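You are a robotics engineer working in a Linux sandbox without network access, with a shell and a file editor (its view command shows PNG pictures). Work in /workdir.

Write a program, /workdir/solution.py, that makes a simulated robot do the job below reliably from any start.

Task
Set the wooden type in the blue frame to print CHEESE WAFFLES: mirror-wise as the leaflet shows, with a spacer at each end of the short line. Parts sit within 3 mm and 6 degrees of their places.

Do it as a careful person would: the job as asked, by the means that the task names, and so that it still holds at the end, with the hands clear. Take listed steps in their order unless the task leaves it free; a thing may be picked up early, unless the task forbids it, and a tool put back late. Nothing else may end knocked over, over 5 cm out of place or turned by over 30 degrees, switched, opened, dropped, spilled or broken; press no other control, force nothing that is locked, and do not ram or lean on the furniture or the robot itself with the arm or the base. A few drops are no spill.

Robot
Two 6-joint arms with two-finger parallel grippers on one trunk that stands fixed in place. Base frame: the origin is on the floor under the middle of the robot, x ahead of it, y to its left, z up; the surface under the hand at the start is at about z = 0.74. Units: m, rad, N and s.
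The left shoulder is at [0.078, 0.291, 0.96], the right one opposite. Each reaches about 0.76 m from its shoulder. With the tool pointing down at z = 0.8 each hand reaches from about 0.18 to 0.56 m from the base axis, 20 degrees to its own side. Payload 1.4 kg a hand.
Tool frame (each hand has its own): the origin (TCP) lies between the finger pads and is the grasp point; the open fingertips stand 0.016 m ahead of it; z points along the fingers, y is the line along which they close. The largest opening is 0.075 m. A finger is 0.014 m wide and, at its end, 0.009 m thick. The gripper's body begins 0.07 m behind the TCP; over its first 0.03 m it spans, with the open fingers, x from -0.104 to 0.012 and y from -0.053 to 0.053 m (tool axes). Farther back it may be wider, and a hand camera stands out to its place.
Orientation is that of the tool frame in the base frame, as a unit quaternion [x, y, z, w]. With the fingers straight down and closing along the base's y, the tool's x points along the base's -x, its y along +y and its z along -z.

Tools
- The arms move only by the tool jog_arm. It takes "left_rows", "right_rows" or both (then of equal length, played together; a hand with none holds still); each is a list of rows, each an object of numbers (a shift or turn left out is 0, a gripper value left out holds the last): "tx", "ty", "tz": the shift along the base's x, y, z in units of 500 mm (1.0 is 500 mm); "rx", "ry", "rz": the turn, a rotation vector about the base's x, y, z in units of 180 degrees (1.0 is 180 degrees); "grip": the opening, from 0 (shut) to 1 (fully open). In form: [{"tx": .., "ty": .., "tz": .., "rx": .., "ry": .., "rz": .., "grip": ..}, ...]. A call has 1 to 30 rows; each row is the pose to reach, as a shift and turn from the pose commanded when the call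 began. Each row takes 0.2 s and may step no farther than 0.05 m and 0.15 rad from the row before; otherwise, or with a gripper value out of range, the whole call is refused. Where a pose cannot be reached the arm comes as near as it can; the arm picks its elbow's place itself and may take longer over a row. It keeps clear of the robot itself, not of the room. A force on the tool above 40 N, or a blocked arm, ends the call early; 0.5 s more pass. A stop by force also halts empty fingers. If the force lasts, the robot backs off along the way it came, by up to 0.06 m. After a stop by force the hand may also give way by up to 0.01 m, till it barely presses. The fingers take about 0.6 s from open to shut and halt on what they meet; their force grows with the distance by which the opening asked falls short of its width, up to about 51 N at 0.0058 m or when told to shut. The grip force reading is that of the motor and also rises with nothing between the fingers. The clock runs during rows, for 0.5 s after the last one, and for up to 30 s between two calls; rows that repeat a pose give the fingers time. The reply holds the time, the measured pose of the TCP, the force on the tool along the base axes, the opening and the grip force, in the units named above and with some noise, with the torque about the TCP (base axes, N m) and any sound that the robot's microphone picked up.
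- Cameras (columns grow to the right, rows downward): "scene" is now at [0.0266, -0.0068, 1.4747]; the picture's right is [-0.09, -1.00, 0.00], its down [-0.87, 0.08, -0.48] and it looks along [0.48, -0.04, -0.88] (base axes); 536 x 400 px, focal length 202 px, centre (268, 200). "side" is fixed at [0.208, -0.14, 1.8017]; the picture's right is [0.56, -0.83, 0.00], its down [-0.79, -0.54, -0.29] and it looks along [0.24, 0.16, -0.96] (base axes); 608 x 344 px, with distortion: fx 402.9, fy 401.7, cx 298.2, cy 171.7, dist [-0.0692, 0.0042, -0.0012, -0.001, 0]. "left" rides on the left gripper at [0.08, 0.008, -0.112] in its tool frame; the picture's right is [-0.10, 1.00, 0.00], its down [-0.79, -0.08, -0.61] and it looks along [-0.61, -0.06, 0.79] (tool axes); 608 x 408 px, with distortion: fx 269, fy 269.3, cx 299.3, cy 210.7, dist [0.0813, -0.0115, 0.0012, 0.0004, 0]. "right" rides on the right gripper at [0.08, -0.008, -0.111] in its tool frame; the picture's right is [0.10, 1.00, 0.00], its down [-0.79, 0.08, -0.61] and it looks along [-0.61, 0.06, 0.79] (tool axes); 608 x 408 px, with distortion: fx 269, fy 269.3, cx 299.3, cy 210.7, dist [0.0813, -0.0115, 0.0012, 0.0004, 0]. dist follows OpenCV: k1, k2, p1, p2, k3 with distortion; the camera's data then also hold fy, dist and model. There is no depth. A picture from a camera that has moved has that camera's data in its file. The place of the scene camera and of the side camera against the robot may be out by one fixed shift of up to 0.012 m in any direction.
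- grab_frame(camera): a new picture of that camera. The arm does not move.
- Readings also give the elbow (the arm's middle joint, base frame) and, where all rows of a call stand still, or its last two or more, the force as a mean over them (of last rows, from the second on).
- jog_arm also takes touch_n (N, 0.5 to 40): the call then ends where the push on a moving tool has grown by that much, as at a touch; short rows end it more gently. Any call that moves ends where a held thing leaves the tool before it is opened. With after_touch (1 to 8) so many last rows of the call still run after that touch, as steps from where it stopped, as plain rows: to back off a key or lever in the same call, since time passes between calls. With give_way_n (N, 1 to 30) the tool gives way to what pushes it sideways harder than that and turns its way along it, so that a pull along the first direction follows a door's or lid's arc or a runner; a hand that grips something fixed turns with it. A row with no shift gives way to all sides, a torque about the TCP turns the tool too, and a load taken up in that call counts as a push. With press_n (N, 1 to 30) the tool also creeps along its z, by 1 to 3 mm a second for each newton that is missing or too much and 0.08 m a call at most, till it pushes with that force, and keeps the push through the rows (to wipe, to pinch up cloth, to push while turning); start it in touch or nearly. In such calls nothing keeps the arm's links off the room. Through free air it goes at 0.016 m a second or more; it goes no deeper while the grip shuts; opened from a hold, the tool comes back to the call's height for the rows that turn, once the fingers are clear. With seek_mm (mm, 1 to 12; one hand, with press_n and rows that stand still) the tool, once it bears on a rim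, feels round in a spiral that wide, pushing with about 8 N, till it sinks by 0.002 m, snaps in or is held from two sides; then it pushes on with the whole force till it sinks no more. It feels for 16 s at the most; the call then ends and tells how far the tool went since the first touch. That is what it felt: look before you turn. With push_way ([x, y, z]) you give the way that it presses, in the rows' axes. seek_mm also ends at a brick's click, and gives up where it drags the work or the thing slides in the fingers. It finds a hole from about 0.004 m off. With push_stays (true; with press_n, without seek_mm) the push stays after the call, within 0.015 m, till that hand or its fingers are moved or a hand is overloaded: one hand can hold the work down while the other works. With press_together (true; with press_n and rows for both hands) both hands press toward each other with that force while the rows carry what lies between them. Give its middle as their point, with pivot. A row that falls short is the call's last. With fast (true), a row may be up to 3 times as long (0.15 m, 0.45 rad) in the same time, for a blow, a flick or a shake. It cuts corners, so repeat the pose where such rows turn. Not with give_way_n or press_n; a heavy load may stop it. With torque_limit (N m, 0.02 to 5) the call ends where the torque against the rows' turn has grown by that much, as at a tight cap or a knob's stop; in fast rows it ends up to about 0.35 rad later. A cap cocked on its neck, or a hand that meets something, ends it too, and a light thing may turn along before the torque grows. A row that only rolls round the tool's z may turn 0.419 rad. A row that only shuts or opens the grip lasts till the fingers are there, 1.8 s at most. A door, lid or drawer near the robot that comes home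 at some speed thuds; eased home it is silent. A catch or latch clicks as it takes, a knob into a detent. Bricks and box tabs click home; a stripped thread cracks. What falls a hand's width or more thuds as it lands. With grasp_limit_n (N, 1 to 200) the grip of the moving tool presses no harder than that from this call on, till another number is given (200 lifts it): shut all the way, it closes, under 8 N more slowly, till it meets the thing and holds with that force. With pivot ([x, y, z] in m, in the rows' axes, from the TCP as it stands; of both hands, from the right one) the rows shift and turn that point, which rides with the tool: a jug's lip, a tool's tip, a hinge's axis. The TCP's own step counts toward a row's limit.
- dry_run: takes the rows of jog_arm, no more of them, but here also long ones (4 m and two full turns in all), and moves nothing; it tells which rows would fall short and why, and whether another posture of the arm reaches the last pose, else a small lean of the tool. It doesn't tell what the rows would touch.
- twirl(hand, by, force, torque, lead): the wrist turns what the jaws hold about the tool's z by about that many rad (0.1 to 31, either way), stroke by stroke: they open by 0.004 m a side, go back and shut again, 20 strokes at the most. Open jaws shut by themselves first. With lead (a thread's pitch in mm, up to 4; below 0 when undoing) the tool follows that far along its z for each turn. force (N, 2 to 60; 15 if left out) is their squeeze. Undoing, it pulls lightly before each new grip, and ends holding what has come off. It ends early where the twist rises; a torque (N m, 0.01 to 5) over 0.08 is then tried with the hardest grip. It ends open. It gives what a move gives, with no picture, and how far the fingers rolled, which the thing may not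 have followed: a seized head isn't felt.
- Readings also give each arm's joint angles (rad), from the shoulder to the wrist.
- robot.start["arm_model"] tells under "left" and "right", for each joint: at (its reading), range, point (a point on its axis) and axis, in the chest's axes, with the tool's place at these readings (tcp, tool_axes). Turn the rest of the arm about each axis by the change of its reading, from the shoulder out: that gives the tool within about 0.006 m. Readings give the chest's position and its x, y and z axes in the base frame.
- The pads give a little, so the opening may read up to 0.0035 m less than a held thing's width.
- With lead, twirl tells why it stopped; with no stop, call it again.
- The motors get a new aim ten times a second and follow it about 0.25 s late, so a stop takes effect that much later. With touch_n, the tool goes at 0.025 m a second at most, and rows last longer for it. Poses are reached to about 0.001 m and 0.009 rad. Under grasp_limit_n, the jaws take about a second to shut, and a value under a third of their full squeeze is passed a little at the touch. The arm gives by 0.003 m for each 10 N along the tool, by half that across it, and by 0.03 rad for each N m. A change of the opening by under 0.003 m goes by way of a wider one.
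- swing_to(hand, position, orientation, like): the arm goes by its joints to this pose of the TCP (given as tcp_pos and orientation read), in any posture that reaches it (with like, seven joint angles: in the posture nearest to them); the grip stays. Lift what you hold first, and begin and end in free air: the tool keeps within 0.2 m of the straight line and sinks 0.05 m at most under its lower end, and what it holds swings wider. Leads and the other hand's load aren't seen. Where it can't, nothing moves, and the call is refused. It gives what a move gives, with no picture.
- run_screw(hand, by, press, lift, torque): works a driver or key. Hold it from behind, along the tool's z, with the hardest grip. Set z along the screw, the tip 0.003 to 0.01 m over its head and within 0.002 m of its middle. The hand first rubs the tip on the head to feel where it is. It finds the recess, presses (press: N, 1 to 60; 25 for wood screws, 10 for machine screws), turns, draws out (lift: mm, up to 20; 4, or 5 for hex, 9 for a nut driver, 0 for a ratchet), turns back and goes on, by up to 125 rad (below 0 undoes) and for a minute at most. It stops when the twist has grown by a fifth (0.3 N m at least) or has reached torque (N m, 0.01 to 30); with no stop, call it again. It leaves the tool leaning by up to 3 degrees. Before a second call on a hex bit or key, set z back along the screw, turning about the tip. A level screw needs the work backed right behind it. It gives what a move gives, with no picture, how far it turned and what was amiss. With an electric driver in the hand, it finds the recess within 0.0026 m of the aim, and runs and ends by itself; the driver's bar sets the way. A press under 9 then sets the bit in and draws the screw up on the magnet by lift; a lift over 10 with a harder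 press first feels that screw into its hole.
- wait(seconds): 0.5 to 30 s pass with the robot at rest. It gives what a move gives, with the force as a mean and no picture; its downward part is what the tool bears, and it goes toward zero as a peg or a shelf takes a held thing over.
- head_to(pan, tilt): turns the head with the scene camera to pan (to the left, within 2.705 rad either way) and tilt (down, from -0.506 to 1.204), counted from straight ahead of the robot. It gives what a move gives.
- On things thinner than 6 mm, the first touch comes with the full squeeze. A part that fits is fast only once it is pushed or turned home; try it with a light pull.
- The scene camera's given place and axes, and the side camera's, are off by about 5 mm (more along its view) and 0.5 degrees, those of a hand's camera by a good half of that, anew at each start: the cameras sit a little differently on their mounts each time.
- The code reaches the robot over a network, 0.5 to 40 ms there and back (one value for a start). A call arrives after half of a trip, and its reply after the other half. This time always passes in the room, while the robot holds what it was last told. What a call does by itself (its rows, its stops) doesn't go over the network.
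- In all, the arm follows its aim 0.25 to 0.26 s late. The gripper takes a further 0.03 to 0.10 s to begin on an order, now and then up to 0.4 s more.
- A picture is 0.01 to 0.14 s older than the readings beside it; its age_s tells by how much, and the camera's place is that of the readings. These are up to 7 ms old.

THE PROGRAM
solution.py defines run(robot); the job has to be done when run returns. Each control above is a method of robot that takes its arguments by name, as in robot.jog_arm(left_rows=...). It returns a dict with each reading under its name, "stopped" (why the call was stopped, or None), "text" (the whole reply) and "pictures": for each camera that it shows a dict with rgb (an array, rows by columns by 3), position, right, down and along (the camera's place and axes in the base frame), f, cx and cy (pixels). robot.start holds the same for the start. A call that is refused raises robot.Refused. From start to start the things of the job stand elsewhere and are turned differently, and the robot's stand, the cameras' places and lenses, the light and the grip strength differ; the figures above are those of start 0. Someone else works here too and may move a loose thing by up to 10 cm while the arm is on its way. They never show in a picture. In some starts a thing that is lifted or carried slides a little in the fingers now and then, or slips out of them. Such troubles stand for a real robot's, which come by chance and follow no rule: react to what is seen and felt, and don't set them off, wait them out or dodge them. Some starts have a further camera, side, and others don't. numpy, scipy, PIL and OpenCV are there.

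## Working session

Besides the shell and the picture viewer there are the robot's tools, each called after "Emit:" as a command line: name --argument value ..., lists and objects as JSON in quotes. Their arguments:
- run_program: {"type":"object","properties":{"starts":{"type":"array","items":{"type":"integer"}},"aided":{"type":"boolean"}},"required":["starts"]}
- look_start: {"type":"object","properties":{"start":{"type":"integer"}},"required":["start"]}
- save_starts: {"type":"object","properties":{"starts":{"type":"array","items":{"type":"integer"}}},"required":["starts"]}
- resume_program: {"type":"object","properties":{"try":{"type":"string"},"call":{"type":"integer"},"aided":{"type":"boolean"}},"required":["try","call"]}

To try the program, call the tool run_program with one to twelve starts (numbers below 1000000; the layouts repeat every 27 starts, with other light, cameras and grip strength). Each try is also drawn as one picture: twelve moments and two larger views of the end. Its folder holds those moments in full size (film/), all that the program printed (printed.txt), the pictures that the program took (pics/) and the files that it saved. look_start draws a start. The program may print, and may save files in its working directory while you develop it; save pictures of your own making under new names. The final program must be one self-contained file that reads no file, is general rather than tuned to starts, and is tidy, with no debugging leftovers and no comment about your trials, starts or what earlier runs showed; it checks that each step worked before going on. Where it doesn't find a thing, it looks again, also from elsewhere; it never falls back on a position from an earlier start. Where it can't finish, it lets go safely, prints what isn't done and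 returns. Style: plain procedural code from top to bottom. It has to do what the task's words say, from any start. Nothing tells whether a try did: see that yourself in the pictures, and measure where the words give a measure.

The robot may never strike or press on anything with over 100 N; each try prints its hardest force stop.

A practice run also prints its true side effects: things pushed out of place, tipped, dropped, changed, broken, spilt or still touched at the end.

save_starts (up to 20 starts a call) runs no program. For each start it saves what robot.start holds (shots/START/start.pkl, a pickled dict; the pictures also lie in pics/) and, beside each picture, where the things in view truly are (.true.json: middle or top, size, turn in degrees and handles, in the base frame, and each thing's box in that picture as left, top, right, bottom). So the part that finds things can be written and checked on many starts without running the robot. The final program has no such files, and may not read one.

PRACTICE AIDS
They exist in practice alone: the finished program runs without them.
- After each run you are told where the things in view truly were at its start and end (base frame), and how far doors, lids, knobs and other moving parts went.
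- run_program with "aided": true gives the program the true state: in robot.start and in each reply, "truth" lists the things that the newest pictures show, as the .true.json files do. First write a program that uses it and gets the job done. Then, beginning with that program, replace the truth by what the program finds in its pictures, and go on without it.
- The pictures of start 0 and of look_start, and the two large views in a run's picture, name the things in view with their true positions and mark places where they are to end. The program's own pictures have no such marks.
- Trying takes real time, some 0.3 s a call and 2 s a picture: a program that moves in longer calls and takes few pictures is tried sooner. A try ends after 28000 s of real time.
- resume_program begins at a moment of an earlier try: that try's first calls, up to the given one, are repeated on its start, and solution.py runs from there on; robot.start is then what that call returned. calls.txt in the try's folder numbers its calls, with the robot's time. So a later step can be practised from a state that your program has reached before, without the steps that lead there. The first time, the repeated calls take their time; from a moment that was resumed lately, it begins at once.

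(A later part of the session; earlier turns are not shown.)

```bash
cd /workdir; cat src/80_handle.py
```

```text
# ---------------------------------------------------------------- picking up and putting down

def through(arm, poses, pace):
    """Link angles along straight lines from the first of these poses through the others."""
    return [q for a, b in zip(poses, poses[1:]) for q in straight(arm, a, b, pace)]


def settle(robot, arm, pose, tolerance, tries):
    """Moves on till the joints' readings put the tool at a pose."""
    for _ in range(tries):
        miss = step(pose, tool_pose(arm))
        note("   settle", (miss * 1e3).round(1))
        if np.abs(miss[:3]).max() < tolerance:
            break
        if not go_straight(robot, arm, pose):
            return False
    return True


def rise(robot, arm, height):
    return go_straight(robot, arm, shift(0, 0, height) @ tool_pose(arm))


def holding(arm):
    return arm["gap"] > 0.006 and arm["squeeze"] > 12


def forget(job, part):
    job["parts"] = [other for other in job["parts"] if other is not part]


def find_again(robot, job, pose):
    search(robot, job, pose[:2, 3], (0.12, 0.12), 2)


def widest_opening(job, grip, pose, own):
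    """As much more opening than a grip needs as the things around the part leave room for."""
    for more in (0.010, 0.005):
        opening = min(grip["opening"] + more, FULL_GAP)
        if crowding(job, (pose @ grip["tool"])[None], opening, own)[0] == 0:
            return opening
    return grip["opening"]


def lookout(job, arm, grip, pose):
    """Where to look at a part from: just over it. A hand that lies flat is rolled so that its camera comes up."""
    hover = pose @ grip["hover"]
    if not grip["flat"]:
        return hover
    poses = np.array([hover @ shift(-OFFSET, 0, 0) @ turn(2, roll) @ shift(OFFSET, 0, 0)
                      for roll in (0, -0.8, 0.8, -1.25, 1.25)])
    costs = strain(job, arm, poses) + crowding(dict(job, parts=[]), poses, FULL_GAP, None) + (3, 1, 1, 0, 0)
    return poses[costs.argmin()]


def stays_put(robot, job, arm, pose):
    """Looks at a spacer again from one side: a gleam that only looks like one does not keep its place."""
    right = (tool_pose(arm) @ arm["mount"])[:3, 0] * (0.03, 0.03, 0)
    asides = np.array([shift(*way * right + (0, 0, 0.005)) @ tool_pose(arm) for way in (1, -1)])
    costs = strain(job, arm, asides)
    if costs.min() == np.inf or not go_straight(robot, arm, asides[costs.argmin()]):
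        return costs.min() == np.inf
    again = pinpoint(look(robot, job, arm), "_", pose)
    return again is not None and apart(again, pose) < 0.005


def close_look(robot, job, plan):
    """Hovers over the planned part and measures its pose; None if it stands otherwise than planned."""
    arm, grip, part, pose = plan["arm"], plan["grip"], plan["part"], plan["pose"]
    if not go(robot, job, arm, lookout(job, arm, grip, pose), widest_opening(job, grip, pose, part)):
        return None
    pic = look(robot, job, arm)
    forget(job, part)
    others = notice(job, pic, pose[:2, 3])
    seen = pinpoint(pic, part["kind"], pose)
    keep("fit", pic=pic, kind=part["kind"], guess=pose, fit=None if seen is None else dict(pose=seen), arm=arm, job=job, stage="hover")
    if seen is None or part["kind"] == "_" and not stays_put(robot, job, arm, levelled(seen, pose[2, 3])):
        note("not seen", part["kind"], pose[:3, 3])
        if not any(other["kind"] == part["kind"] and apart(other["pose"], pose) < 0.11 and other["doubt"] < 1
                   for other in others):
            find_again(robot, job, pose)
        return None
    job["parts"] = [other for other in job["parts"] if apart(other["pose"], seen) > 0.016]
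    part.update(pose=levelled(seen, pose[2, 3]), score=1.3)
    job["parts"].append(part)
    if apart(seen, pose) > 0.015 or seen[:3, 0] @ pose[:3, 0] < np.cos(0.25):
        return None
    return seen if np.isfinite(grip_cost(job, arm, grip, part["pose"][None], part)[0]) else None


def reach_round(robot, arm, tool, opening, leeway):
    """Lines the open fingers up just over a part and lowers them; False if they stop too high."""
    over = shift(0, 0, 0.017) @ tool
    return (go_straight(robot, arm, over, opening, pace=0.012) and settle(robot, arm, over, 0.003, 2)
            and go_straight(robot, arm, tool, pace=0.008) and step(tool, tool_pose(arm))[2] > -0.007
            and settle(robot, arm, tool, 0.002, 5) and step(tool, tool_pose(arm))[2] > -leeway)


def close_on(robot, arm, grip, pose, opening):
    """Shuts the fingers on a part. Where something beside it stops them, they come down less wide, and
    then a little to either side."""
    tool, narrow = pose @ grip["tool"], grip["opening"] - 0.006
    for aside, gap in ((0, opening), (0, narrow), (0.0025, narrow), (-0.0025, narrow)):
        if reach_round(robot, arm, tool @ shift(0, aside, 0), gap, grip["leeway"]):
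            break
        note("  blocked", (step(tool, tool_pose(arm)) * 1e3).round(1))
        if step(tool, tool_pose(arm))[2] < -0.03 or not rise(robot, arm, 0.01):
            return False
    else:
        return False
    if relax(robot, arm) and jog(robot, arm, STILL, 0, grasp_limit_n=SQUEEZE) and jog(robot, arm, STILL * 2):
        return True
    jog(robot, arm, STILL, max(grip["opening"], arm["gap"] + 0.006))
    regain(robot, arm)
    return False


def pick(robot, job, plan):
    """Takes up the planned part and returns its pose in the tool's axes, or None."""
    arm, grip, part = plan["arm"], plan["grip"], plan["part"]
    pose = close_look(robot, job, plan)
    if pose is None or grip["flat"] and not go_straight(robot, arm, pose @ grip["hover"]):
        return None
    shut = close_on(robot, arm, grip, pose, widest_opening(job, grip, pose, part))
    note("  gripped", arm["gap"] * 1e3, (step(pose @ grip["tool"], tool_pose(arm)) * 1e3).round(1))
    square = -0.0026 < arm["gap"] - grip["width"] < 0
    aslant = 0 <= arm["gap"] - grip["width"] < grip["opening"] - grip["width"] - SPARE_GAP + 0.002
    if not (shut and holding(arm) and (square or aslant and not plan["direct"])):
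        note("BADGRIP")
        if shut and not holding(arm):
            # The fingers may have passed over its top, so it is looked for lower down next time.
            part.update(pose=shift(0, 0, -0.005) @ part["pose"], doubt=part["doubt"] + 0.3)
        if shut:
            set_gap(robot, arm, max(arm["gap"] + SPARE_GAP, grip["opening"]))
        if go_straight(robot, arm, pose @ grip["hover"]):
            regain(robot, arm)
        return None
    held = inv(tool_pose(arm)) @ pose
    forget(job, part)
    go_straight(robot, arm, shift(0, 0, CARRY - pose[2, 3]) @ tool_pose(arm) @ shift(0, 0, -0.015 * grip["flat"]))
    return squared(held, grip["axis"]) if square else held


def put_down(robot, job, arm, place, held, origin):
    """Stands the held part on a free spot, turned so that it can be taken to its place from there."""
    grip = carrying(held, arm["gap"])
    for _ in range(4):
        pose = best_stopover(job, arm, grip, None, origin, *stopovers(job, place, None))[1]
        tool = pose @ grip["tool"]
        if go(robot, job, arm, shift(0, 0, CARRY - pose[2, 3]) @ tool) and holding(arm):
            notice(job, hide(look(robot, job, arm), place["kind"], tool_pose(arm) @ held), pose[:2, 3])
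            if all(apart(part["pose"], pose) > 0.04 or part["doubt"] > 1 for part in job["parts"]):
                break
        else:
            job["failed"].append((arm["side"], tool))
        if not holding(arm):
            return False
    go_straight(robot, arm, shift(0, 0, -0.002) @ tool, touching=True, pace=0.01)
    note("  put", (step(tool, tool_pose(arm)) * 1e3).round(1), pose[:3, 3])
    job["parts"].append(dict(kind=place["kind"], pose=levelled(tool_pose(arm) @ held, pose[2, 3]), score=1, doubt=0))
    relax(robot, arm)
    set_gap(robot, arm, grip["opening"])
    rise(robot, arm, 0.05)
    return True


# ---------------------------------------------------------------- setting

def locate_frame(job, pic, guess, spread=0.004):
    """The frame's pose in a picture, with the type that is already set masked out."""
    for place in job["places"]:
        if place["filled"]:
            pic = hide(pic, place["kind"], guess @ place["pose"])
    fit = fit_frame(pic, guess, np.multiply(spread, (1, 1, 0.5, 2.5, 2.5, 5)), (16, 10, 6, 4, 3), 45)
    return fit and pic["pose"] @ fit["pose"]


def view_frame(robot, job, arm):
    """Looks at the whole frame from above; returns the picture and the frame's pose in it, or None."""
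    aims = job["frame"][:3, 3] + plane((-0.08, -0.04, 0), arm["side"] * np.array((0, 0.04, 0.08)), 0).reshape(-1, 3)
    poses, seen = vantages(robot, job, arm, aims, apply(job["frame"], OUTER_EDGES[::8, :3]), 0.035)
    eyes = apply(inv(job["frame"]), (poses @ arm["mount"])[:, :3, 3])
    merit = seen.mean(1) - np.linalg.norm((eyes - (0, 0, 0.2)) * (0.7, 1.5, 1), axis=1)
    for pose in poses[np.argsort(-merit - 0.05 * job["dice"].random(len(poses)))[:3]]:
        if go(robot, job, arm, pose, None if holding(arm) else FULL_GAP):
            pic = look(robot, job, arm)
            frame = locate_frame(job, pic, job["frame"])
            if frame is None:
                frame = locate_frame(job, pic, match_frame(pic, job["frame"], 0.12, 0.8)[1], 0.008)
            if frame is not None:
                job["frame"] = levelled(frame, RIM)
                return pic, frame
    return None


def letter_match(pic, pose, kind):
    """How well a block's letter shows near the place that its pose gives, and how far off it is."""
    span = np.arange(-27, 28) / 1000
    view = sample(pic["rgb"][..., 0].copy(), project(pic, apply(pose, plane(span, span, SHAPES[kind]["height"]))))
    pairs = (view, INK_FILTERS[list(GLYPHS).index(kind), 0]), (view, FACE[0]), (view**2, FACE[0])
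    ink, mean, square = (cv2.matchTemplate(image, np.float32(weights.reshape(37, 37)), cv2.TM_CCORR)
                         for image, weights in pairs)
    scores = ink / np.sqrt(np.maximum(square - mean**2, 0) + 60)
    scores = cv2.resize(scores, None, fx=5, fy=5, interpolation=cv2.INTER_LANCZOS4)
    row, column = np.unravel_index(scores.argmax(), scores.shape)
    return scores.max(), (column - 47) * 0.0002, (row - 47) * 0.0002


def standing_off(pic, frame, place):
    """How far across its slot the top of a place's part stands from the middle; None if a picture does
    not show the right part at that place."""
    kind, pose = place["kind"], frame @ place["pose"]
    if kind == "_":
        fit = fit_part(pic, kind, pose, (0.002, 0.003, 0.0007, 0.1, 0.005, 0.02), (2, 1.2, 0.6, 0, 0, 0))
        x, y, _ = apply(inv(pose) @ fit["pose"], (0, 0, SPACER[2])) if fit else (1, 1, 1)
        score = metal_share(pic, apply(pose, SPACER_FACE + (x, 0, 0))[None])[0] - 0.1
    else:
        score, x, y = letter_match(pic, pose, kind)
    note("  in place", kind, round(score, 2), round(x * 1e3, 1), round(y * 1e3, 1))
    return y if score > 0.75 and -0.0085 < x < 0.0035 and abs(y) < 0.003 else None


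def enter(robot, arm, place, frame, held, wall, inset):
    """Dips one edge of the held part into the slot, slides it to the wall, rights the part, lowers it and
    packs it up to its neighbour, pressing lightly on what guides it. If it does not go in, it is lifted clear."""
    aims = [tool_pose(arm)]

    def aim(x, y, z, lean, along=0.0, to_wall=0.0, down=0.0):
        force = frame[:3, :3] @ (along, wall * to_wall, -down)
        return pushing(arm, leaning(frame, place, wall, x, y, z, lean) @ inv(held), force)

    def press(*further):
        """Moves on through further aims, and returns where the part's lowest edge has got to."""
        aims[:] = aims[-1:] + list(further)
        if not (follow(robot, arm, through(arm, aims, 0.004), touching=True) and holding(arm)):
            return np.full(3, np.nan)
        x, y, z = apply(inv(frame @ place["pose"]) @ tool_pose(arm) @ held, (0, wall * BLOCK[1] / 2, 0))
        note("   edge", round(x * 1e3, 1), round((wall * y - SLOT_HALF[1]) * 1e3, 1), round((z - SLOT_DEPTH) * 1e3, 1))
        return np.array((x, wall * y - SLOT_HALF[1], z - SLOT_DEPTH))

    x, guide = (0.001, 0.7) if place["last"] else (-0.005, 0)
    edge = press(aim(-ASIDE, -inset, 0.004, LEAN), aim(x, -inset, 0.004, LEAN), aim(x, -inset, 0.004, LEAN, 2 * guide))
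    if edge[2] < 0.02:
        edge = press(aim(x, -inset, -0.009, LEAN, guide), aim(x, -inset, -0.009, LEAN, guide, 0, 1.5))
    dipped = edge[2]
    if dipped < 0.002:
        edge = press(aim(x, 0, dipped - 0.001, LEAN, guide, 1.8, 1.3))
        if edge[1] < 0.004:
            edge = press(aim(x, 0.001, dipped - 0.002, 0, guide, 1.6, 1.3))
        if edge[1] < 0.005:
            edge = press(aim(x, 0, -0.012, 0, guide, 0.3, 2.5))
        _, y, floor = edge
        if y < 0.005 and floor < min(dipped + 0.0015, -0.003):
            edge = press(aim(x, y, floor, 0, guide, 0, 0.8), aim(0.001, y, floor, 0, 2, 0, 0.8))
            if edge[2] < 0.01:
                edge = press(aim(edge[0], y, floor, 0, 0.5, 0, 2))
            if edge[2] < floor + 0.002:
                return True
    if edge[2] < 0.03:
        aims[:], x, y = [tool_pose(arm)], edge[0] - 0.002, min(edge[1], 0)
        press(aim(x, y, edge[2] + 0.004, 0), aim(x, y, 0.02, 0))
    return False


def insert(robot, job, arm, place, held):
    """Takes the held part to its place, sets it in, lets go of it and draws back; False if it is not in."""
    for inset in (0.004, 0.0055, 0.003):
        cost, wall = entry_cost(job, arm, place, inv(held))
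        over, near, down = (leaning(job["frame"], place, wall, x, -inset, z, LEAN) @ inv(held)
                            for x, z in ((-ASIDE, CARRY - RIM), (-ASIDE, 0.02), (0, -0.004)))
        job["failed"].append((arm["side"], down))
        if not (np.isfinite(cost) and holding(arm) and go(robot, job, arm, over) and go_straight(robot, arm, near)):
            continue
        pic, part = look(robot, job, arm), tool_pose(arm) @ held
        fit = fit_part(pic, place["kind"], part, (0.002, 0.0005, 0.002, 0.02, 0.06, 0.04))  # dev
        note("  held", fit and round(fit["explained"], 2), fit and (untwist(inv(part) @ fit["pose"]) * 1e3).round(1))
        frame = locate_frame(job, hide(pic, place["kind"], part), job["frame"])
        note("  frame", None if frame is None else (untwist(inv(job["frame"]) @ frame) * 1e3).round(1))
        keep("fit", pic=pic, kind=place["kind"], guess=part, fit=fit, arm=arm, job=job, frame=job["frame"] if frame is None else frame, stage="held", place=place)
        if frame is None:
            before = job["frame"]
            if not (rise(robot, arm, 0.03) and view_frame(robot, job, arm) and apart(before, job["frame"]) < 0.005
                    and go(robot, job, arm, over) and go_straight(robot, arm, near)):
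                continue
            frame = before
        job["frame"] = levelled(frame, RIM)
        entered = enter(robot, arm, place, frame, held, wall, inset)
        keep("in", entered=entered, wall=wall, kind=place["kind"], place=place)
        if entered and relax(robot, arm):
            set_gap(robot, arm, BLOCK[1] + SPARE_GAP)
            tool = tool_pose(arm)
            follow(robot, arm, through(arm, [tool, shift(0, 0, 0.02) @ tool, over], 0.012))
            return True
        note("  NOT IN")
    return False


def seated(robot, job, arm, place):
    """Whether the part just set shows in its place from close by."""
    pic = look(robot, job, arm)
    frame = locate_frame(job, hide(pic, place["kind"], job["frame"] @ place["pose"]), job["frame"])
    keep("fit", pic=pic, kind=place["kind"], guess=job["frame"] @ place["pose"], fit=None, arm=arm, job=job, frame=job["frame"] if frame is None else frame, stage="seated", place=place)
    return frame is not None and standing_off(pic, frame, place) is not None


def tamp(robot, job, arm, place, off):
    """Presses with the shut fingers on the raised side of a part that is wedged at a slant in its slot."""
    to_end = 0.003 * np.sign(place["pose"][0, 3]) * (place["kind"] == "_")
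    top = job["frame"] @ place["pose"] @ shift(to_end, -0.004 * np.sign(off), SHAPES[place["kind"]]["height"])
    stances = list(itertools.product(np.arange(8) * np.pi / 4, (0, -0.15, -0.3, -0.45, 0.15, 0.3)))
    tools = np.array([top @ pointing_down(*stance) @ shift(0, 0, -TIP) for stance in stances])
    costs = np.maximum(strain(job, arm, tools), strain(job, arm, shift(0, 0, 0.035) @ tools)) + np.abs(stances)[:, 1]
    tool = tools[costs.argmin()]
    high, over = shift(0, 0, 0.035) @ tool, shift(0, 0, 0.01) @ tool
    if (costs.min() < np.inf and go(robot, job, arm, high, 0) and go_straight(robot, arm, over)
            and settle(robot, arm, over, 0.002, 3)):
        aims = [over, shift(0, 0, -0.003) @ tool, pushing(arm, tool, (0, 0, -4.5))]
        follow(robot, arm, through(arm, aims, 0.004), touching=True)
        note("  tamped", place["kind"], (step(tool, tool_pose(arm)) * 1e3).round(1))
        relax(robot, arm)
        go_straight(robot, arm, high)


def proof(robot, job):
    """Looks the set type over, presses down what stands at a slant, and returns the places that are not right."""
    arm = next(arm for arm in job["arms"] if arm["side"] * job["frame"][1, 3] >= 0)
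    places = [place for place in job["places"] if place["filled"]]
    faulty, seen = np.ones(len(places), bool), False
    for last in (False, False, False, True):
        view = view_frame(robot, job, arm) if faulty.any() else None
        if view is None:
            continue
        offs = np.array([standing_off(*view, place) for place in places], float)
        offs -= np.median(offs[np.isfinite(offs)]) if np.isfinite(offs).sum() > 4 else 0
        note("PROOF", (offs * 1e3).round(1))
        faulty, seen = faulty & ~(np.abs(offs) < (0.0015 if last else 0.001)), True
        for index in np.flatnonzero(faulty & np.isfinite(offs) & (not last)):
            tamp(robot, job, arm, places[index], offs[index])
    return [places[index] for index in np.flatnonzero(faulty & seen)]


def take_out(robot, job, place):
    """Grips whatever stands askew at a place, and stands it on the table again."""
    place["filled"] = False
    _, arm, grip = min(setting_grips(job, place), key=lambda way: way[0])
    pose, opening = job["frame"] @ place["pose"] @ shift(-0.003, 0, 0.001), grip["opening"] + 0.011
    note("TAKE OUT", place["name"])
    shut = go(robot, job, arm, pose @ grip["hover"], opening) and close_on(robot, arm, grip, pose, opening)
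    held = inv(tool_pose(arm)) @ pose
    rise(robot, arm, 0.045)
    if not (shut and holding(arm) and put_down(robot, job, arm, place, held, pose)):
        find_again(robot, job, tool_pose(arm))


def clear(robot, job, faulty):
    """Empties each line from its end back to the last part that sits right."""
    for place in job["places"][::-1]:
        if place["filled"] and any(other["line"] == place["line"] and other["index"] <= place["index"]
                                   for other in faulty):
            take_out(robot, job, place)
            faulty = proof(robot, job)


def fill(robot, job, place):
    """Fetches a fitting part and sets it in a place, trying other ways where one fails. True if it shows there."""
    for _ in range(7):
        plan = choose(job, place)
        if plan is None:
            survey(robot, job, 0.1)
            plan = choose(job, place)
        if plan is None:
            break
        arm = plan["arm"]
        note("PLAN", place["kind"], arm["name"], plan["direct"], plan["cost"], np.degrees(np.arcsin(plan["grip"]["tool"][2, :2])).round(), plan["grip"]["cost"], plan["pose"][:2, 3])
        held = pick(robot, job, plan)
        if held is None:
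            job["failed"].append((arm["side"], plan["pose"] @ plan["grip"]["tool"]))
        elif plan["direct"] and insert(robot, job, arm, place, held):
            place["filled"] = True
            return seated(robot, job, arm, place)
        elif not (holding(arm) and put_down(robot, job, arm, place, held, plan["part"]["pose"])):
            note("DROPPED")
            find_again(robot, job, tool_pose(arm))
    return False


def set_lines(robot, job):
    """Fills the places in their order. After any trouble, and at the end, the type is looked over and what
    does not sit right is set anew. Returns the places that are not right."""
    faulty = []
    for _ in range(8):
        clear(robot, job, faulty)
        for place in job["places"]:
            if not place["filled"]:
                if not fill(robot, job, place):
                    note("TROUBLE")
                    break
                job["failed"] = []
        faulty = proof(robot, job)
        unset = [place for place in job["places"] if not place["filled"]]
        if not faulty + unset:
            break
    return faulty + unset
```

```bash
cd /workdir; ls -d src_0*; cat exp/z29.py; cat exp/t16.py; cat exp/t_plan.py; cat exp/evs.sh
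```

```text
src_016
src_017
src_018
src_019
src_020
from dv import *
import re
from scipy.optimize import minimize
K=pickle.load(open('dry.pkl','rb')); K=[k for k in K if 'another posture' not in k[1]]
T=[k[0] for k in K]; bad=['body' in k[1] for k in K]; real=[0]*len(K)
if not os.path.exists('realposes.pkl'):
    R=[]
    for d in sorted(glob.glob('../runs/019_*')+glob.glob('../runs/020_*')):
        D=load(os.path.basename(d)); skip=False
        for m in moves(D):
            r=D['log'][m['call']-1][2]; txt=' '.join(str(v) for a,v in r.items() if 'out of reach' in a)
            P=forward(m['side'],m['cmd'][-1])
            if m['side']>0: P=np.diag([1,-1,1,1.])@P@np.diag([1,-1,1,1.])
            if txt:
                if 'body' in txt and P[2,3]<.86: R.append((P,True))
            elif P[0,3]<.3 and P[2,3]<.86 and np.abs(m['cmd'][-1]-m['q1']).max()<.1: R.append((P,False))
    pickle.dump(R,open('realposes.pkl','wb'))
R=pickle.load(open('realposes.pkl','rb')); T=np.array(T+[r[0] for r in R]); bad=np.array(bad+[r[1] for r in R]); real=np.array(real+[1]*len(R))>0
print(len(R),bad[real].sum())
B=HAND_BALLS; at=B[:,:3]@np.swapaxes(T[:,:3,:3],-1,-2)+T[:,None,:3,3]; x,y,z=np.moveaxis(at,-1,0)
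G=np.array([0]*3+[1]*9+[2]*3+[3])
def margins(p):
    return np.minimum(np.maximum.reduce([x-p[0],np.abs(y)-p[1],z-p[2]]),np.maximum(np.hypot(x-p[5],y)-p[6],z-p[7]))-B[:,3]-np.r_[0,p[3:5],0][G]
def margins2(p):
    return np.maximum.reduce([x-np.interp(np.abs(y),(p[5],p[6]),(p[7],p[0])),np.abs(y)-p[1],z-p[2]])-B[:,3]-np.r_[0,p[3:5],0][G]
def show(name,g):
    m=(g-B[:,3]).min(1); mid=np.abs(T[:,1,3])<.2
    print(name)
    for S,nm in ((mid,'mid'),(~mid,'side')): print('  ',nm,[(t,int((bad&S&(m>t/1e3)).sum()),int((~bad&S&(m>t/1e3)).sum())) for t in (-12,-6,0,6,12)])
    print('   real bad',np.sort(m[real&bad]*1e3).round(),'\n   real ok',np.percentile(m[real&~bad]*1e3,(0,1,2,4,8)).round())
show('old',np.maximum.reduce([x-.18,np.abs(y)-.42,np.abs(z-.9)-.03]))
for mid,side,lo in ((.18,.155,.87),(.18,.155,.83),(.18,.155,.7),(.17,.155,.7)):
    show((mid,side,lo),np.maximum.reduce([x-np.interp(np.abs(y),(.15,.25),(mid,side)),np.abs(y)-.42,z-.91,lo-z])-.012*(G==2))
from t_plan import *
job=mkjob(16); part=[p for p in job['parts'] if p['kind']=='_' and p['pose'][0,3]<.3][0]; arm=job['arms'][1]
print(part['pose'][:3,3],[(p[:3,3].round(3).tolist(),h.round(3).tolist()) for p,h in job['trays']])
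R=[]
for st in itertools.product(range(4),np.arange(-0.9,0.71,0.1),np.arange(-4,5)*.175,(0,-.16,.16,-.32,.32)):
    g=make_grip('_',*st); T=(part['pose']@g['tool'])[None]; H=(part['pose']@g['hover'])[None]
    a,b=strain(job,arm,T)[0],strain(job,arm,H)[0]
    if np.isfinite(max(a,b)):
        c=crowding(job,T,g['opening'],part)[0]; q=inverse(-1,T)[0]
        R.append((g['cost']+max(a,b)+c,st,g['cost'],a,b,c,clearance(job,arm,T)[0]*1e3,joint_room(arm,q),q))
for qs in ((0,2),(1,),(3,)):
    for r in sorted([r for r in R if r[1][0] in qs],key=lambda r:r[0])[:10]: print(round(r[0],2),np.round(r[1],2),np.round(r[2:8],2),r[8])
    print()
from dv import *
class R:
    def head_to(s,**k): pass
    def grab_frame(s,camera): return dict(pictures=dict(scene=s.p))
def mkjob(s):
    r=R(); D=pickle.load(open(f'../runs/007_start{s}/log.pkl','rb')); r.p=D['scene']; r.start=START
    job=dict(arms=[make_arm(r,'left',1),make_arm(r,'right',-1)],parts=[],failed=[]); see_room(r,job,0)
    e=true_frame(dict(start_no=s),job['frame'])@inv(job['frame'])
    job.update(frame=e@job['frame'],leaflet=e@job['leaflet'],trays=[(e@p,h) for p,h in job['trays']])
    job['parts']=[dict(kind=k,pose=P,score=.95,doubt=0) for k,P in truth(dict(start_no=s))]
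    return job
START=load('008_start5')['start']
if __name__=='__main__':
  for s in map(int,sys.argv[1:]):
    job=mkjob(s); out=[]; t0=time.time()
    for place in make_places():
        txt=place['kind']+':'
        for n in range(3):
            p=choose(job,place)
            if p is None: txt+='NONE'; break
            g=p['grip']; T=g['tool']; sk=np.degrees(np.arctan2(T[0,1],T[1,1])); sk=(sk+45)%90-45; ro=np.degrees(np.arcsin(T[2,1]))
            txt+=f"{p['arm']['name'][0]}{np.degrees(np.arcsin(T[2,0])):.0f}"+(f"s{sk:.0f}" if abs(sk)>1 else '')+(f"r{ro:.0f}" if abs(ro)>1 else '')+(f"({p['cost']:.1f})" if p['cost']>1.5 else '')
            if g['flat']:
                V=lookout(job,p['arm'],g,p['pose'])@p['arm']['mount']; pic=hand_picture(p['arm'],START['pictures']['left'],.06); pic['pose']=V
                u=project(pic,apply(p['pose'],SHAPES['E']['corners'])); d=V[:3,3]-apply(p['pose'],(0,0,.022))
                txt+=f"[{u.mean(0).round()} free{sample(pic['free'],u[None]).mean():.1f} el{np.degrees(np.arcsin(d[2]/np.linalg.norm(d))):.0f}]"
            if p['direct']: job['parts']=[q for q in job['parts'] if q is not p['part']]; break
            p['part']['pose']=best_stopover(job,p['arm'],carrying(squared(inv(T),g['axis']),g['width']),p['part'],p['pose'],*stopovers(job,place,p['part']))[1]; txt+='>'
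        out.append(txt)
    print(s,round(time.time()-t0),' '.join(out))
#!/bin/bash
for r in /workdir/runs/$1_*; do echo "$(basename $r): $(grep -E 'BADGRIP|NOT IN|TROUBLE|DROPPED|TAKE OUT|tamped|not seen|blocked|STOPPED|REFUSED|SHORT|frame None' $r/notes.txt | sed -E 's/^\[([0-9]+) [0-9]+s\] +/\1:/; s/\[.*//; s/\(row.*//' | tr '\n' ';' | cut -c1-420)"; done
```

```bash
cd /workdir; cat src/60_parts.py src/70_survey.py
```

```text
# ---------------------------------------------------------------- the type

def arc(x, y, wide, tall, first, last, pieces):
    return [(x + wide * np.cos(a), y + tall * np.sin(a)) for a in np.radians(np.linspace(first, last, pieces + 1))]


# The middle lines of the letters' strokes (mm), as they print. O, P and U are spare type.
GLYPHS = {
    "A": [[(-7.1, -9.2), (-0.8, 9.2)], [(0.8, 9.2), (7.1, -9.2)], [(-4, -4.6), (4, -4.6)]],
    "C": [arc(0.7, 0, 6.7, 9.4, 45, 315, 12)],
    "E": [[(5.5, 9.4), (-5.5, 9.4), (-5.5, -9.4), (5.5, -9.4)], [(-5.5, 0), (3.1, 0)]],
    "F": [[(5.5, 9.4), (-5.5, 9.4), (-5.5, -9.4)], [(-5.5, 0), (3.1, 0)]],
    "H": [[(-5.8, 9.4), (-5.8, -9.4)], [(5.8, 9.4), (5.8, -9.4)], [(-5.8, 0), (5.8, 0)]],
    "L": [[(-5.5, 9.4), (-5.5, -9.4), (5.5, -9.4)]],
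    "O": [arc(0, 0, 6.7, 9.4, 0, 360, 16)],
    "P": [[(-5.5, -9.4), (-5.5, 9.4)] + arc(0.6, 4.2, 5.2, 5.2, 90, -90, 7) + [(-5.5, -1)]],
    "S": [arc(0, 4.8, 5.3, 4.6, 35, 255, 7) + arc(0, -4.8, 5.3, 4.6, 75, -145, 7)],
    "U": [[(-6, 9.4)] + arc(0, -3, 6, 6.4, 180, 360, 7) + [(6, 9.4)]],
    "W": [[(-7.8, 9.2), (-4.3, -9.2)], [(-3.9, -9.2), (0, 7), (3.9, -9.2)], [(4.3, -9.2), (7.8, 9.2)]],
}
EITHER_WAY = "HS_"
FACES = [(1, 3, 7, 5), (0, 2, 6, 4), (2, 3, 7, 6), (0, 1, 5, 4), (4, 5, 7, 6), (0, 1, 3, 2)]
NORMALS = np.array([(1, 0, 0), (-1, 0, 0), (0, 1, 0), (0, -1, 0), (0, 0, 1), (0, 0, -1)])
FINE = 4


def make_shape(size, lines):
    """A part's corners, and its mirrored letter as a set of prisms."""
    corners = np.array([(x, y, z) for z in (0, 1) for y in (-0.5, 0.5) for x in (-0.5, 0.5)]) * size
    prisms, stretch = [], 1.17
    for line in lines:
        points = np.array(line) * (-1e-3, 1e-3 / stretch)
            along = (b - a) / np.linalg.norm(b - a) * 0.00165
            across, cap = along[::-1] * (-1, 1), along * (1 if np.linalg.norm(b - a) > 0.005 else 0.3)
            quad = np.array([a - cap + across, b + cap + across, b + cap - across, a - cap - across]) * (1, stretch)
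            prisms.append([(x, y, z) for z in (size[2], size[2] + RELIEF) for x, y in quad])
    return dict(size=size, height=size[2] + RELIEF * len(lines[:1]), corners=corners,
                letter=np.array(prisms).reshape(-1, 8, 3))


SHAPES = {"_": make_shape(SPACER, []), **{kind: make_shape(BLOCK, lines) for kind, lines in GLYPHS.items()}}


def blot(polygons, yaw):
    """Polygons, turned by yaw, drawn on a 37 x 37 grid of millimetres."""
    image = np.zeros((37 * FINE, 37 * FINE), np.float32)
    for polygon in polygons:
        at = (apply(turn(2, yaw), polygon)[:, :2] * 1000 + 18.5) * FINE - 0.5
        cv2.fillConvexPoly(image, np.round(at * 16).astype(np.int32), 1, shift=4)
    return cv2.resize(image, (37, 37), interpolation=cv2.INTER_AREA)


YAWS = np.radians(np.arange(0, 360, 6))


def box_masks(x, y, wide, tall):
    """A rectangle (mm) at every yaw, as weights that take the mean over it."""
    corners = (rectangle((wide / 2, tall / 2), y, 1)[:4] + (x, 0, 0)) / 1000
    masks = np.array([blot([corners], yaw).ravel() for yaw in YAWS])
    return masks / masks.sum(1, keepdims=True)


FACE = box_masks(0, 0, 19.5, 25)
INK = np.array([[blur(blot(SHAPES[kind]["letter"][:, 4:], yaw), 0.7).ravel() for yaw in YAWS] for kind in GLYPHS])
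INK_MEAN = (INK * FACE).sum(-1, keepdims=True)
INK_FILTERS = (INK_MEAN - INK) * FACE / np.sqrt(((INK - INK_MEAN)**2 * FACE).sum(-1, keepdims=True))
SPACER_FACE = plane(np.linspace(-0.003, 0.003, 3), np.linspace(-0.011, 0.011, 8), SPACER[2]).reshape(-1, 3)
SPACER_TOP = box_masks(0, 0, 7.5, 24)[:30]
SPACER_STEPS = np.array(
    [box_masks(3.3 * s, 0, 2, 22) - box_masks(7.7 * s, 0, 2, 22) for s in (1, -1)]
    + [box_masks(0, 11.6 * s, 7, 2) - box_masks(0, 16.4 * s, 7, 2) for s in (1, -1)]
    + [box_masks(7.7 * s, 0, 2, 22) - box_masks(12 * s, 0, 2, 22) for s in (1, -1)])[:, :30]


def woody(rgb):
    return (warmth(rgb) > 0.04) & (rgb[..., 1] > 0.68 * rgb[..., 0]) & (rgb[..., 0] > 55)


def patches_at(image, likely):
    """The 37 x 37 patches around every other likely pixel, in batches."""
    chequer = np.indices(likely.shape).sum(0) % 2 == 0
    rows, columns = np.nonzero((likely & chequer)[18:-18, 18:-18])
    windows = np.lib.stride_tricks.sliding_window_view(np.ascontiguousarray(image), (37, 37))
    for first in range(0, len(rows), 2000):
        r, c = rows[first:first + 2000], columns[first:first + 2000]
        yield r + 18, c + 18, windows[r, c].reshape(len(r), -1)


def letter_hits(view, usable, least=0.81):
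    """Dark letters on wood, in a view from above with a pixel to the millimetre."""
    hits, likely = [], usable & (cv2.blur(np.float32(woody(view)), (19, 19)) > 0.2)
    for rows, columns, patches in patches_at(view[..., 0], likely):
        deviation = np.sqrt(np.maximum(patches**2 @ FACE.T - (patches @ FACE.T)**2, 0) + 60)
        scores = (patches @ INK_FILTERS.reshape(-1, 37 * 37).T).reshape(len(rows), -1, len(YAWS)) / deviation[:, None]
        for i in np.flatnonzero(scores.max((1, 2)) > least):
            kind, yaw = np.unravel_index(scores[i].argmax(), scores[i].shape)
            colours = view[rows[i] - 18:rows[i] + 19, columns[i] - 18:columns[i] + 19].reshape(-1, 3)
            ink = np.average(colours, 0, FACE[yaw] * (INK[kind, yaw] > 0.7))
            wood = np.average(colours, 0, FACE[yaw] * (INK[kind, yaw] < 0.1))
            # A tray's corner looks much like an L, but its wood is less yellow.
            yellow = warmth(wood[[1, 1, 2]]) > np.interp(scores[i].max(), (0.86, 0.9), (0.075, 0.02))
            if woody(wood) and yellow and ink[0] < 0.75 * wood[0]:
                hits.append((scores[i].max(), list(GLYPHS)[kind], columns[i], rows[i], YAWS[yaw]))
    return hits


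def spacer_hits(view, usable):
    """A spacer's top is an even, grey or white rectangle, brighter than what borders it on all four sides."""
    bright, hits = np.log(view[..., 0] + 0.3 * view[..., 2] + 20), []
    ridge = cv2.morphologyEx(blur(bright, 1.5), cv2.MORPH_TOPHAT, np.ones((19, 19), np.uint8))
    plain = (np.abs(warmth(blur(view, 2))) < 0.11) & (view[..., 0] > 95)
    for rows, columns, patches in patches_at(bright, usable & plain & (cv2.erode(ridge, np.ones((5, 5))) > 0.04)):
        steps = (patches @ SPACER_STEPS.reshape(-1, 37 * 37).T).reshape(len(rows), 6, -1)
        steps = np.minimum(steps[:, :4].min(1), 1.5 * (steps[:, :2] - steps[:, 4:]).min(1))
        uneven = np.sqrt(np.maximum(patches**2 @ SPACER_TOP.T - (patches @ SPACER_TOP.T)**2, 0))
        scores = steps / (np.abs(steps) + uneven + 0.015)
        hits += [(scores[i].max(), "_", columns[i], rows[i], YAWS[scores[i].argmax()])
                 for i in np.flatnonzero(scores.max(1) > 0.62)]
    return hits


def read_parts(job, pic, centre, half):
    """The loose, upright parts that a picture shows around a centre."""
    xs, ys = (np.arange(c - h, c + h, 0.001) for c, h in zip(centre, half))
    points = plane(xs, ys, RIM + 0.002)
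    where, eye = project(pic, points), pic["pose"][:3, 3]
    view = sample(pic["rgb"], where)
    usable = (cv2.blur(sample(pic["free"], where), (25, 25)) > 0.96) & on_table(job, points)
    usable &= np.hypot(*np.meshgrid(xs - eye[0], ys - eye[1])) < max(1.25 * (eye[2] - RIM), 0.17)
    usable &= outside(job["frame"], FRAME_HALF, points) > 0.003
    against_table = on_table(job, eye + (points - eye) * (eye[2] - TABLE) / (eye[2] - RIM))
    hits, parts = sorted(spacer_hits(view, usable & against_table)) + sorted(letter_hits(view, usable)), []
    for score, kind, column, row, yaw in hits[::-1]:
        top = points[row, column]
        if all(np.linalg.norm(top - part["top"]) > 0.021 for part in parts):
            doubt = np.interp(score, (0.66, 0.7, 0.85), (15, 0.6, 0))
            parts.append(dict(kind=kind, score=score, doubt=doubt, top=top, yaw=yaw))
    for part in parts:
        floor = floor_under(job, part["top"])
        ray = part.pop("top") - eye
        top = eye + ray * (floor + SHAPES[part["kind"]]["height"] - eye[2]) / ray[2]
        part["pose"] = level(top[0], top[1], floor, part.pop("yaw"))
    return parts


def floor_under(job, point):
    return TRAY if any(outside(*tray, point) < -0.002 for tray in job["trays"]) else TABLE


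def draw(pic, shape, pose, box):
    """Numbers the part's faces, its letter's flanks and its letter's top, FINE times finer than the picture."""
    left, top, width, height = box
    labels = np.zeros((height * FINE, width * FINE), np.uint8)
    corners, prisms = (np.round(((pixels(pic, apply(pose, shape[key])) - (left, top) + 0.5) * FINE - 0.5) * 16)
                       .astype(np.int32) for key in ("corners", "letter"))
    eye = inv(pose)[:3, 3]
    for index, face in enumerate(FACES):
        if (eye - shape["corners"][face[0]]) @ NORMALS[index] > 0:
            cv2.fillConvexPoly(labels, corners[list(face)], index + 1, shift=4)
    if eye[2] > shape["size"][2]:
        for prism in prisms:
            cv2.fillConvexPoly(labels, cv2.convexHull(prism), 7, shift=4)
        for prism in prisms:
            cv2.fillConvexPoly(labels, prism[4:], 8, shift=4)
    return labels


def shrink(image, sigma):
    return blur(cv2.resize(image, None, fx=1 / FINE, fy=1 / FINE, interpolation=cv2.INTER_AREA), sigma)


def compare(pic, shape, pose, soft):
    """Colours a drawing of the part from the picture, and tells what the drawing leaves unexplained."""
    at, pad = pixels(pic, apply(pose, shape["corners"])), int(8 + 3 * soft)
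    low = np.maximum(np.floor(at.min(0)).astype(int) - pad, 0)
    high = np.minimum(np.ceil(at.max(0)).astype(int) + pad, pic["free"].shape[::-1])
    if (high - low).min() < 2 * pad or (high - low).max() > 260:
        return None
    box, cut = (*low, *(high - low)), np.s_[low[1]:high[1], low[0]:high[0]]
    image, sigma = blur(pic["rgb"][cut], max(soft, 0.1)), np.hypot(soft, 0.6)
    labels = draw(pic, shape, pose, box)
    shown = 1 + np.flatnonzero(np.bincount(labels.ravel())[1:] > 20)
    if not len(shown):
        return None
    cover = np.stack([shrink(np.float32(labels == label), sigma) for label in shown], -1)
    inside = cover.sum(-1)
    if (inside * pic["free"][cut]).sum() < 0.4 * inside.sum():
        return None
    around = np.float32(blur(inside, 1 + soft / 2) < 0.03) + np.float32(1e-6)
    ground = blur(image * around[..., None], 2.5 + soft) / blur(around, 2.5 + soft)[..., None]
    weight = ((blur(inside, 1) > 0.03) * pic["free"][cut]).ravel()
    flat = cover.reshape(inside.size, -1)
    slopes = [(flat * (ramp[:, None] - ramp @ flat / flat.sum(0)))[:, shown < 7]
              for ramp in np.indices(inside.shape).reshape(2, -1) / 30]
    basis, target = np.hstack([flat] + slopes), (image - ground * (1 - inside)[..., None]).reshape(-1, 3)
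    damping = np.diag(np.r_[np.full(len(shown), 0.01), np.full(basis.shape[1] - len(shown), 0.5)])
    colours = np.linalg.solve((basis.T * weight) @ basis + damping, (basis.T * weight) @ target)
    palette = np.zeros((256, 1, 4), np.float32)
    palette[shown, 0] = np.c_[colours[:len(shown)], np.ones(len(shown))]

    def paint(other):
        painted = shrink(cv2.LUT(cv2.merge([draw(pic, shape, other, box)] * 4), palette), sigma)
        return (painted[..., :3] + ground * (1 - painted[..., 3:])).reshape(-1, 3)

    return dict(miss=target - basis @ colours, weight=weight, paint=paint, palette=palette[:9, 0, :3],
                bare=(image - ground).reshape(-1, 3))


def fit_part(pic, kind, guess, spread, softs=(2, 1.2, 0.6, 0, 0)):
    """Moves a part from a guessed pose till its drawing matches the picture. The spread says how far
    it may be off, along and about its own axes."""
    shape, x, spread = SHAPES[kind], np.zeros(6), np.array(spread)
    top = shift(0, 0, shape["size"][2])
    start = inv(pic["pose"]) @ guess @ top
    nudges = np.diag(np.repeat((0.002, 0.1), 3) * start[2, 3])
    for soft in softs:
        match = compare(pic, shape, start @ twist(x) @ inv(top), soft)
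        if match is None:
            return None
        slopes = np.stack([(match["paint"](start @ twist(x + nudge) @ inv(top))
                            - match["paint"](start @ twist(x - nudge) @ inv(top))) / (2 * nudge.sum())
                           for nudge in nudges], -1)
        error, weight = (match["miss"]**2).sum(1), match["weight"]
        noise = 6 * max(np.median(error[weight > 0]), 12)
        weighted = (slopes * (weight / (noise + error) / (1 + soft**2))[:, None, None]).reshape(-1, 6)
        information = weighted.T @ slopes.reshape(-1, 6) + np.diag(spread**-2.0)
        x = x + np.linalg.solve(information, weighted.T @ match["miss"].ravel() - x / spread**2)
    explained = 1 - error @ weight / ((match["bare"]**2).sum(1) @ weight + 1)
    return dict(pose=pic["pose"] @ start @ twist(x) @ inv(top), explained=explained, palette=match["palette"])


def metal_share(pic, points):
    """The share of each set of points, along the last axis but one, that shows as bare metal."""
    colours = sample(pic["rgb"], project(pic, points))
    return ((np.abs(warmth(colours) - 0.03) < 0.13) & (colours[..., 1] > 45)).mean(-1)


def match_spacer(pic, expected):
    """The pose near an expected one at which a spacer's metal top and visible edges show best, and how well."""
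    corners, eye = SHAPES["_"]["corners"], (inv(expected) @ pic["pose"])[:3, 3]
    towards = [(eye - corners[face[0]]) @ normal / np.linalg.norm(eye) for face, normal in zip(FACES, NORMALS)]
    pairs = sorted({tuple(sorted(pair)) for face, share in zip(FACES, towards) if share > 0.25
                    for pair in zip(face, face[1:] + face[:1])})
    points = np.array([np.linspace(corners[a], corners[b], 10)[1:-1] for a, b in pairs])
    on_top = np.array([a >= 4 for a, _ in pairs])
    bright = blur(np.log(pic["rgb"].mean(2) + 20), 0.7)
    slopes = np.dstack(np.gradient(bright)[::-1]) * pic["free"][..., None]
    span, best = np.arange(-0.012, 0.0121, 0.0005), (0, expected)
    shifts = plane(span, span, 0).reshape(-1, 1, 3)
    for yaw in np.arange(-0.32, 0.321, 0.04):
        at = project(pic, apply(expected, shifts[:, None] + apply(turn(2, yaw), points)))
        along = at[len(at) // 2, :, -1] - at[len(at) // 2, :, 0]
        length = np.linalg.norm(along, axis=1)
        across, weights = along[:, ::-1] * (1, -1) / length[:, None], length**0.5 * (0.5 + 0.5 * on_top)
        steps = np.abs((sample(slopes, at.reshape(len(at), -1, 2)).reshape(at.shape).mean(2) * across).sum(-1))
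        scores = np.exp(np.log(steps / (steps + 0.02) + 0.05) @ weights / weights.sum())
        scores *= metal_share(pic, apply(expected, shifts + apply(turn(2, yaw), SPACER_FACE)))**2
        if scores.max() > best[0]:
            best = scores.max(), expected @ level(*shifts[scores.argmax(), 0], yaw)
    return best


def pinpoint(pic, kind, expected):
    """Measures a part that should stand within a centimetre of a pose; None if it does not show there."""
    if kind == "_":
        score, pose = match_spacer(pic, shift(0, 0, -0.002) @ expected)
        note("  pinpoint", round(score, 2), (step(pose, expected)[[0, 1, 2, 5]] * 1e3).round())
        return pose if score > 0.62 else None
    span, hits = np.arange(-32, 33) / 1000, []
    for z in (-0.006, 0, 0.005):
        view = sample(pic["rgb"], project(pic, apply(expected, plane(span, span, SHAPES[kind]["height"] + z))))
        hits += [hit + (z,) for hit in letter_hits(view, np.ones(view.shape[:2], bool), 0.72)]
    if not hits or max(hits)[1] != kind:
        return None
    _, _, column, row, yaw, z = max(hits)
    yaw = max(yaw + np.array(ways_round(kind)), key=np.cos)
    guess = expected @ level(span[column], span[row], z, yaw)
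    fit = fit_part(pic, kind, guess, (0.004, 0.004, 0.003, 0.005, 0.005, 0.1))
    note("  pinpoint", fit and round(fit["explained"], 2), fit and (step(fit["pose"], expected)[[0, 1, 2, 5]] * 1e3).round())
    if fit is None or fit["explained"] < 0.6:
        return None
    bevel = 0.007 * (pic["pose"] - fit["pose"])[:3, 3]
    return level(*fit["pose"][:3, 3] + bevel, heading(fit["pose"]))


def hide(pic, kind, pose):
    """A copy of the picture with a part masked out."""
    cover = np.zeros(pic["free"].shape, np.uint8)
    corners = project(pic, apply(pose, SHAPES[kind]["corners"] * (1, 1, 1.07)))
    cv2.fillConvexPoly(cover, cv2.convexHull(corners.astype(np.int32)), 1)
    return dict(pic, free=pic["free"] * (1 - cv2.dilate(cover, np.ones((5, 5), np.uint8))))

# ---------------------------------------------------------------- finding the parts

def on_table(job, points):
    """Whether points lie where loose parts can be: on the table, outside the leaflet."""
    behind, along, _ = np.moveaxis(apply(inv(job["leaflet"]), points), -1, 0)
    x, y = points[..., 0] - job["frame"][0, 3], points[..., 1]
    return (((behind < -0.008) | (np.abs(along) > LEAFLET_HALF + 0.3 * behind))
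            & (x > -0.19) & (x < 0.36) & (y > job["wall"] + 0.02) & (y < job["left"] + 0.02))


def covering_views(robot, job, arm, cells, times):
    """A few tool poses from which the camera sees each of the cells so many times, nearly from above."""
    aims = job["dice"].permutation(cells)[:30]
    poses, seen = vantages(robot, job, arm, aims, cells, 0.025)
    eyes = (poses @ arm["mount"])[:, :3, 3]
    need, chosen = np.full(len(cells), float(times)), []
    while len(poses) and len(chosen) < 10:
        gains = seen @ need**2
        best = gains.argmax()
        if gains[best] <= 0.015 * len(cells) * times:
            break
        chosen.append(poses[best])
        need = np.maximum(need - seen[best], 0)
        seen[np.linalg.norm(eyes - eyes[best], axis=1) < 0.05] = False
    return sorted(chosen, key=lambda pose: inverse(arm["side"], pose)[5])


def merge(parts, new):
    """Enters a sighting in a list of parts, in place of a poorer sighting of the same thing."""
    same = [part for part in parts
            if apart(part["pose"], new["pose"]) < (0.032 if part["kind"] == new["kind"] else 0.019)]
    if all(part["score"] + (part["kind"] != "_") < new["score"] + (new["kind"] != "_") for part in same):
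        parts[:] = [part for part in parts if not any(part is other for other in same)] + [new]


def search(robot, job, centre, half, times):
    """Maps the parts within a rectangle anew, with the cameras of both hands."""
    def inside(points):
        return (np.abs(points[..., :2] - centre) < half).all(-1)

    cells = plane(job["frame"][0, 3] + np.arange(-0.16, 0.36, 0.02), np.arange(-0.8, 0.7, 0.02), RIM).reshape(-1, 3)
    cells, found = cells[on_table(job, cells) & inside(cells)], []
    for arm in sorted(job["arms"], key=lambda arm: arm["parked"]):
        own = cells[cells[:, 1] * arm["side"] >= 0]
        for pose in covering_views(robot, job, arm, own, times) if len(own) else ():
            if go(robot, job, arm, pose, FULL_GAP):
                for part in read_parts(job, look(robot, job, arm), centre, np.add(half, 0.04)):
                    merge(found, part)
    for part in job["parts"]:
        if not inside(part["pose"][:3, 3]):
            merge(found, dict(part, score=0.5))
    job["parts"] = found
    note("map", " ".join(f"{p['kind']}{p['score']:.2f}" for p in found if p["score"] != 0.5))
    keep("map", job=job)


def survey(robot, job, beyond=0.0):
    search(robot, job, job["frame"][:2, 3] + (0.07, 0), np.add((0.22, 0.48), beyond), 2)


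def notice(job, pic, centre):
    """Brings the map up to date around a place, and returns the parts that were seen there."""
    seen = read_parts(job, pic, centre, (0.1, 0.1))
    for part in seen:
        merge(job["parts"], dict(part, score=part["score"] + 0.3))
    return seen
```

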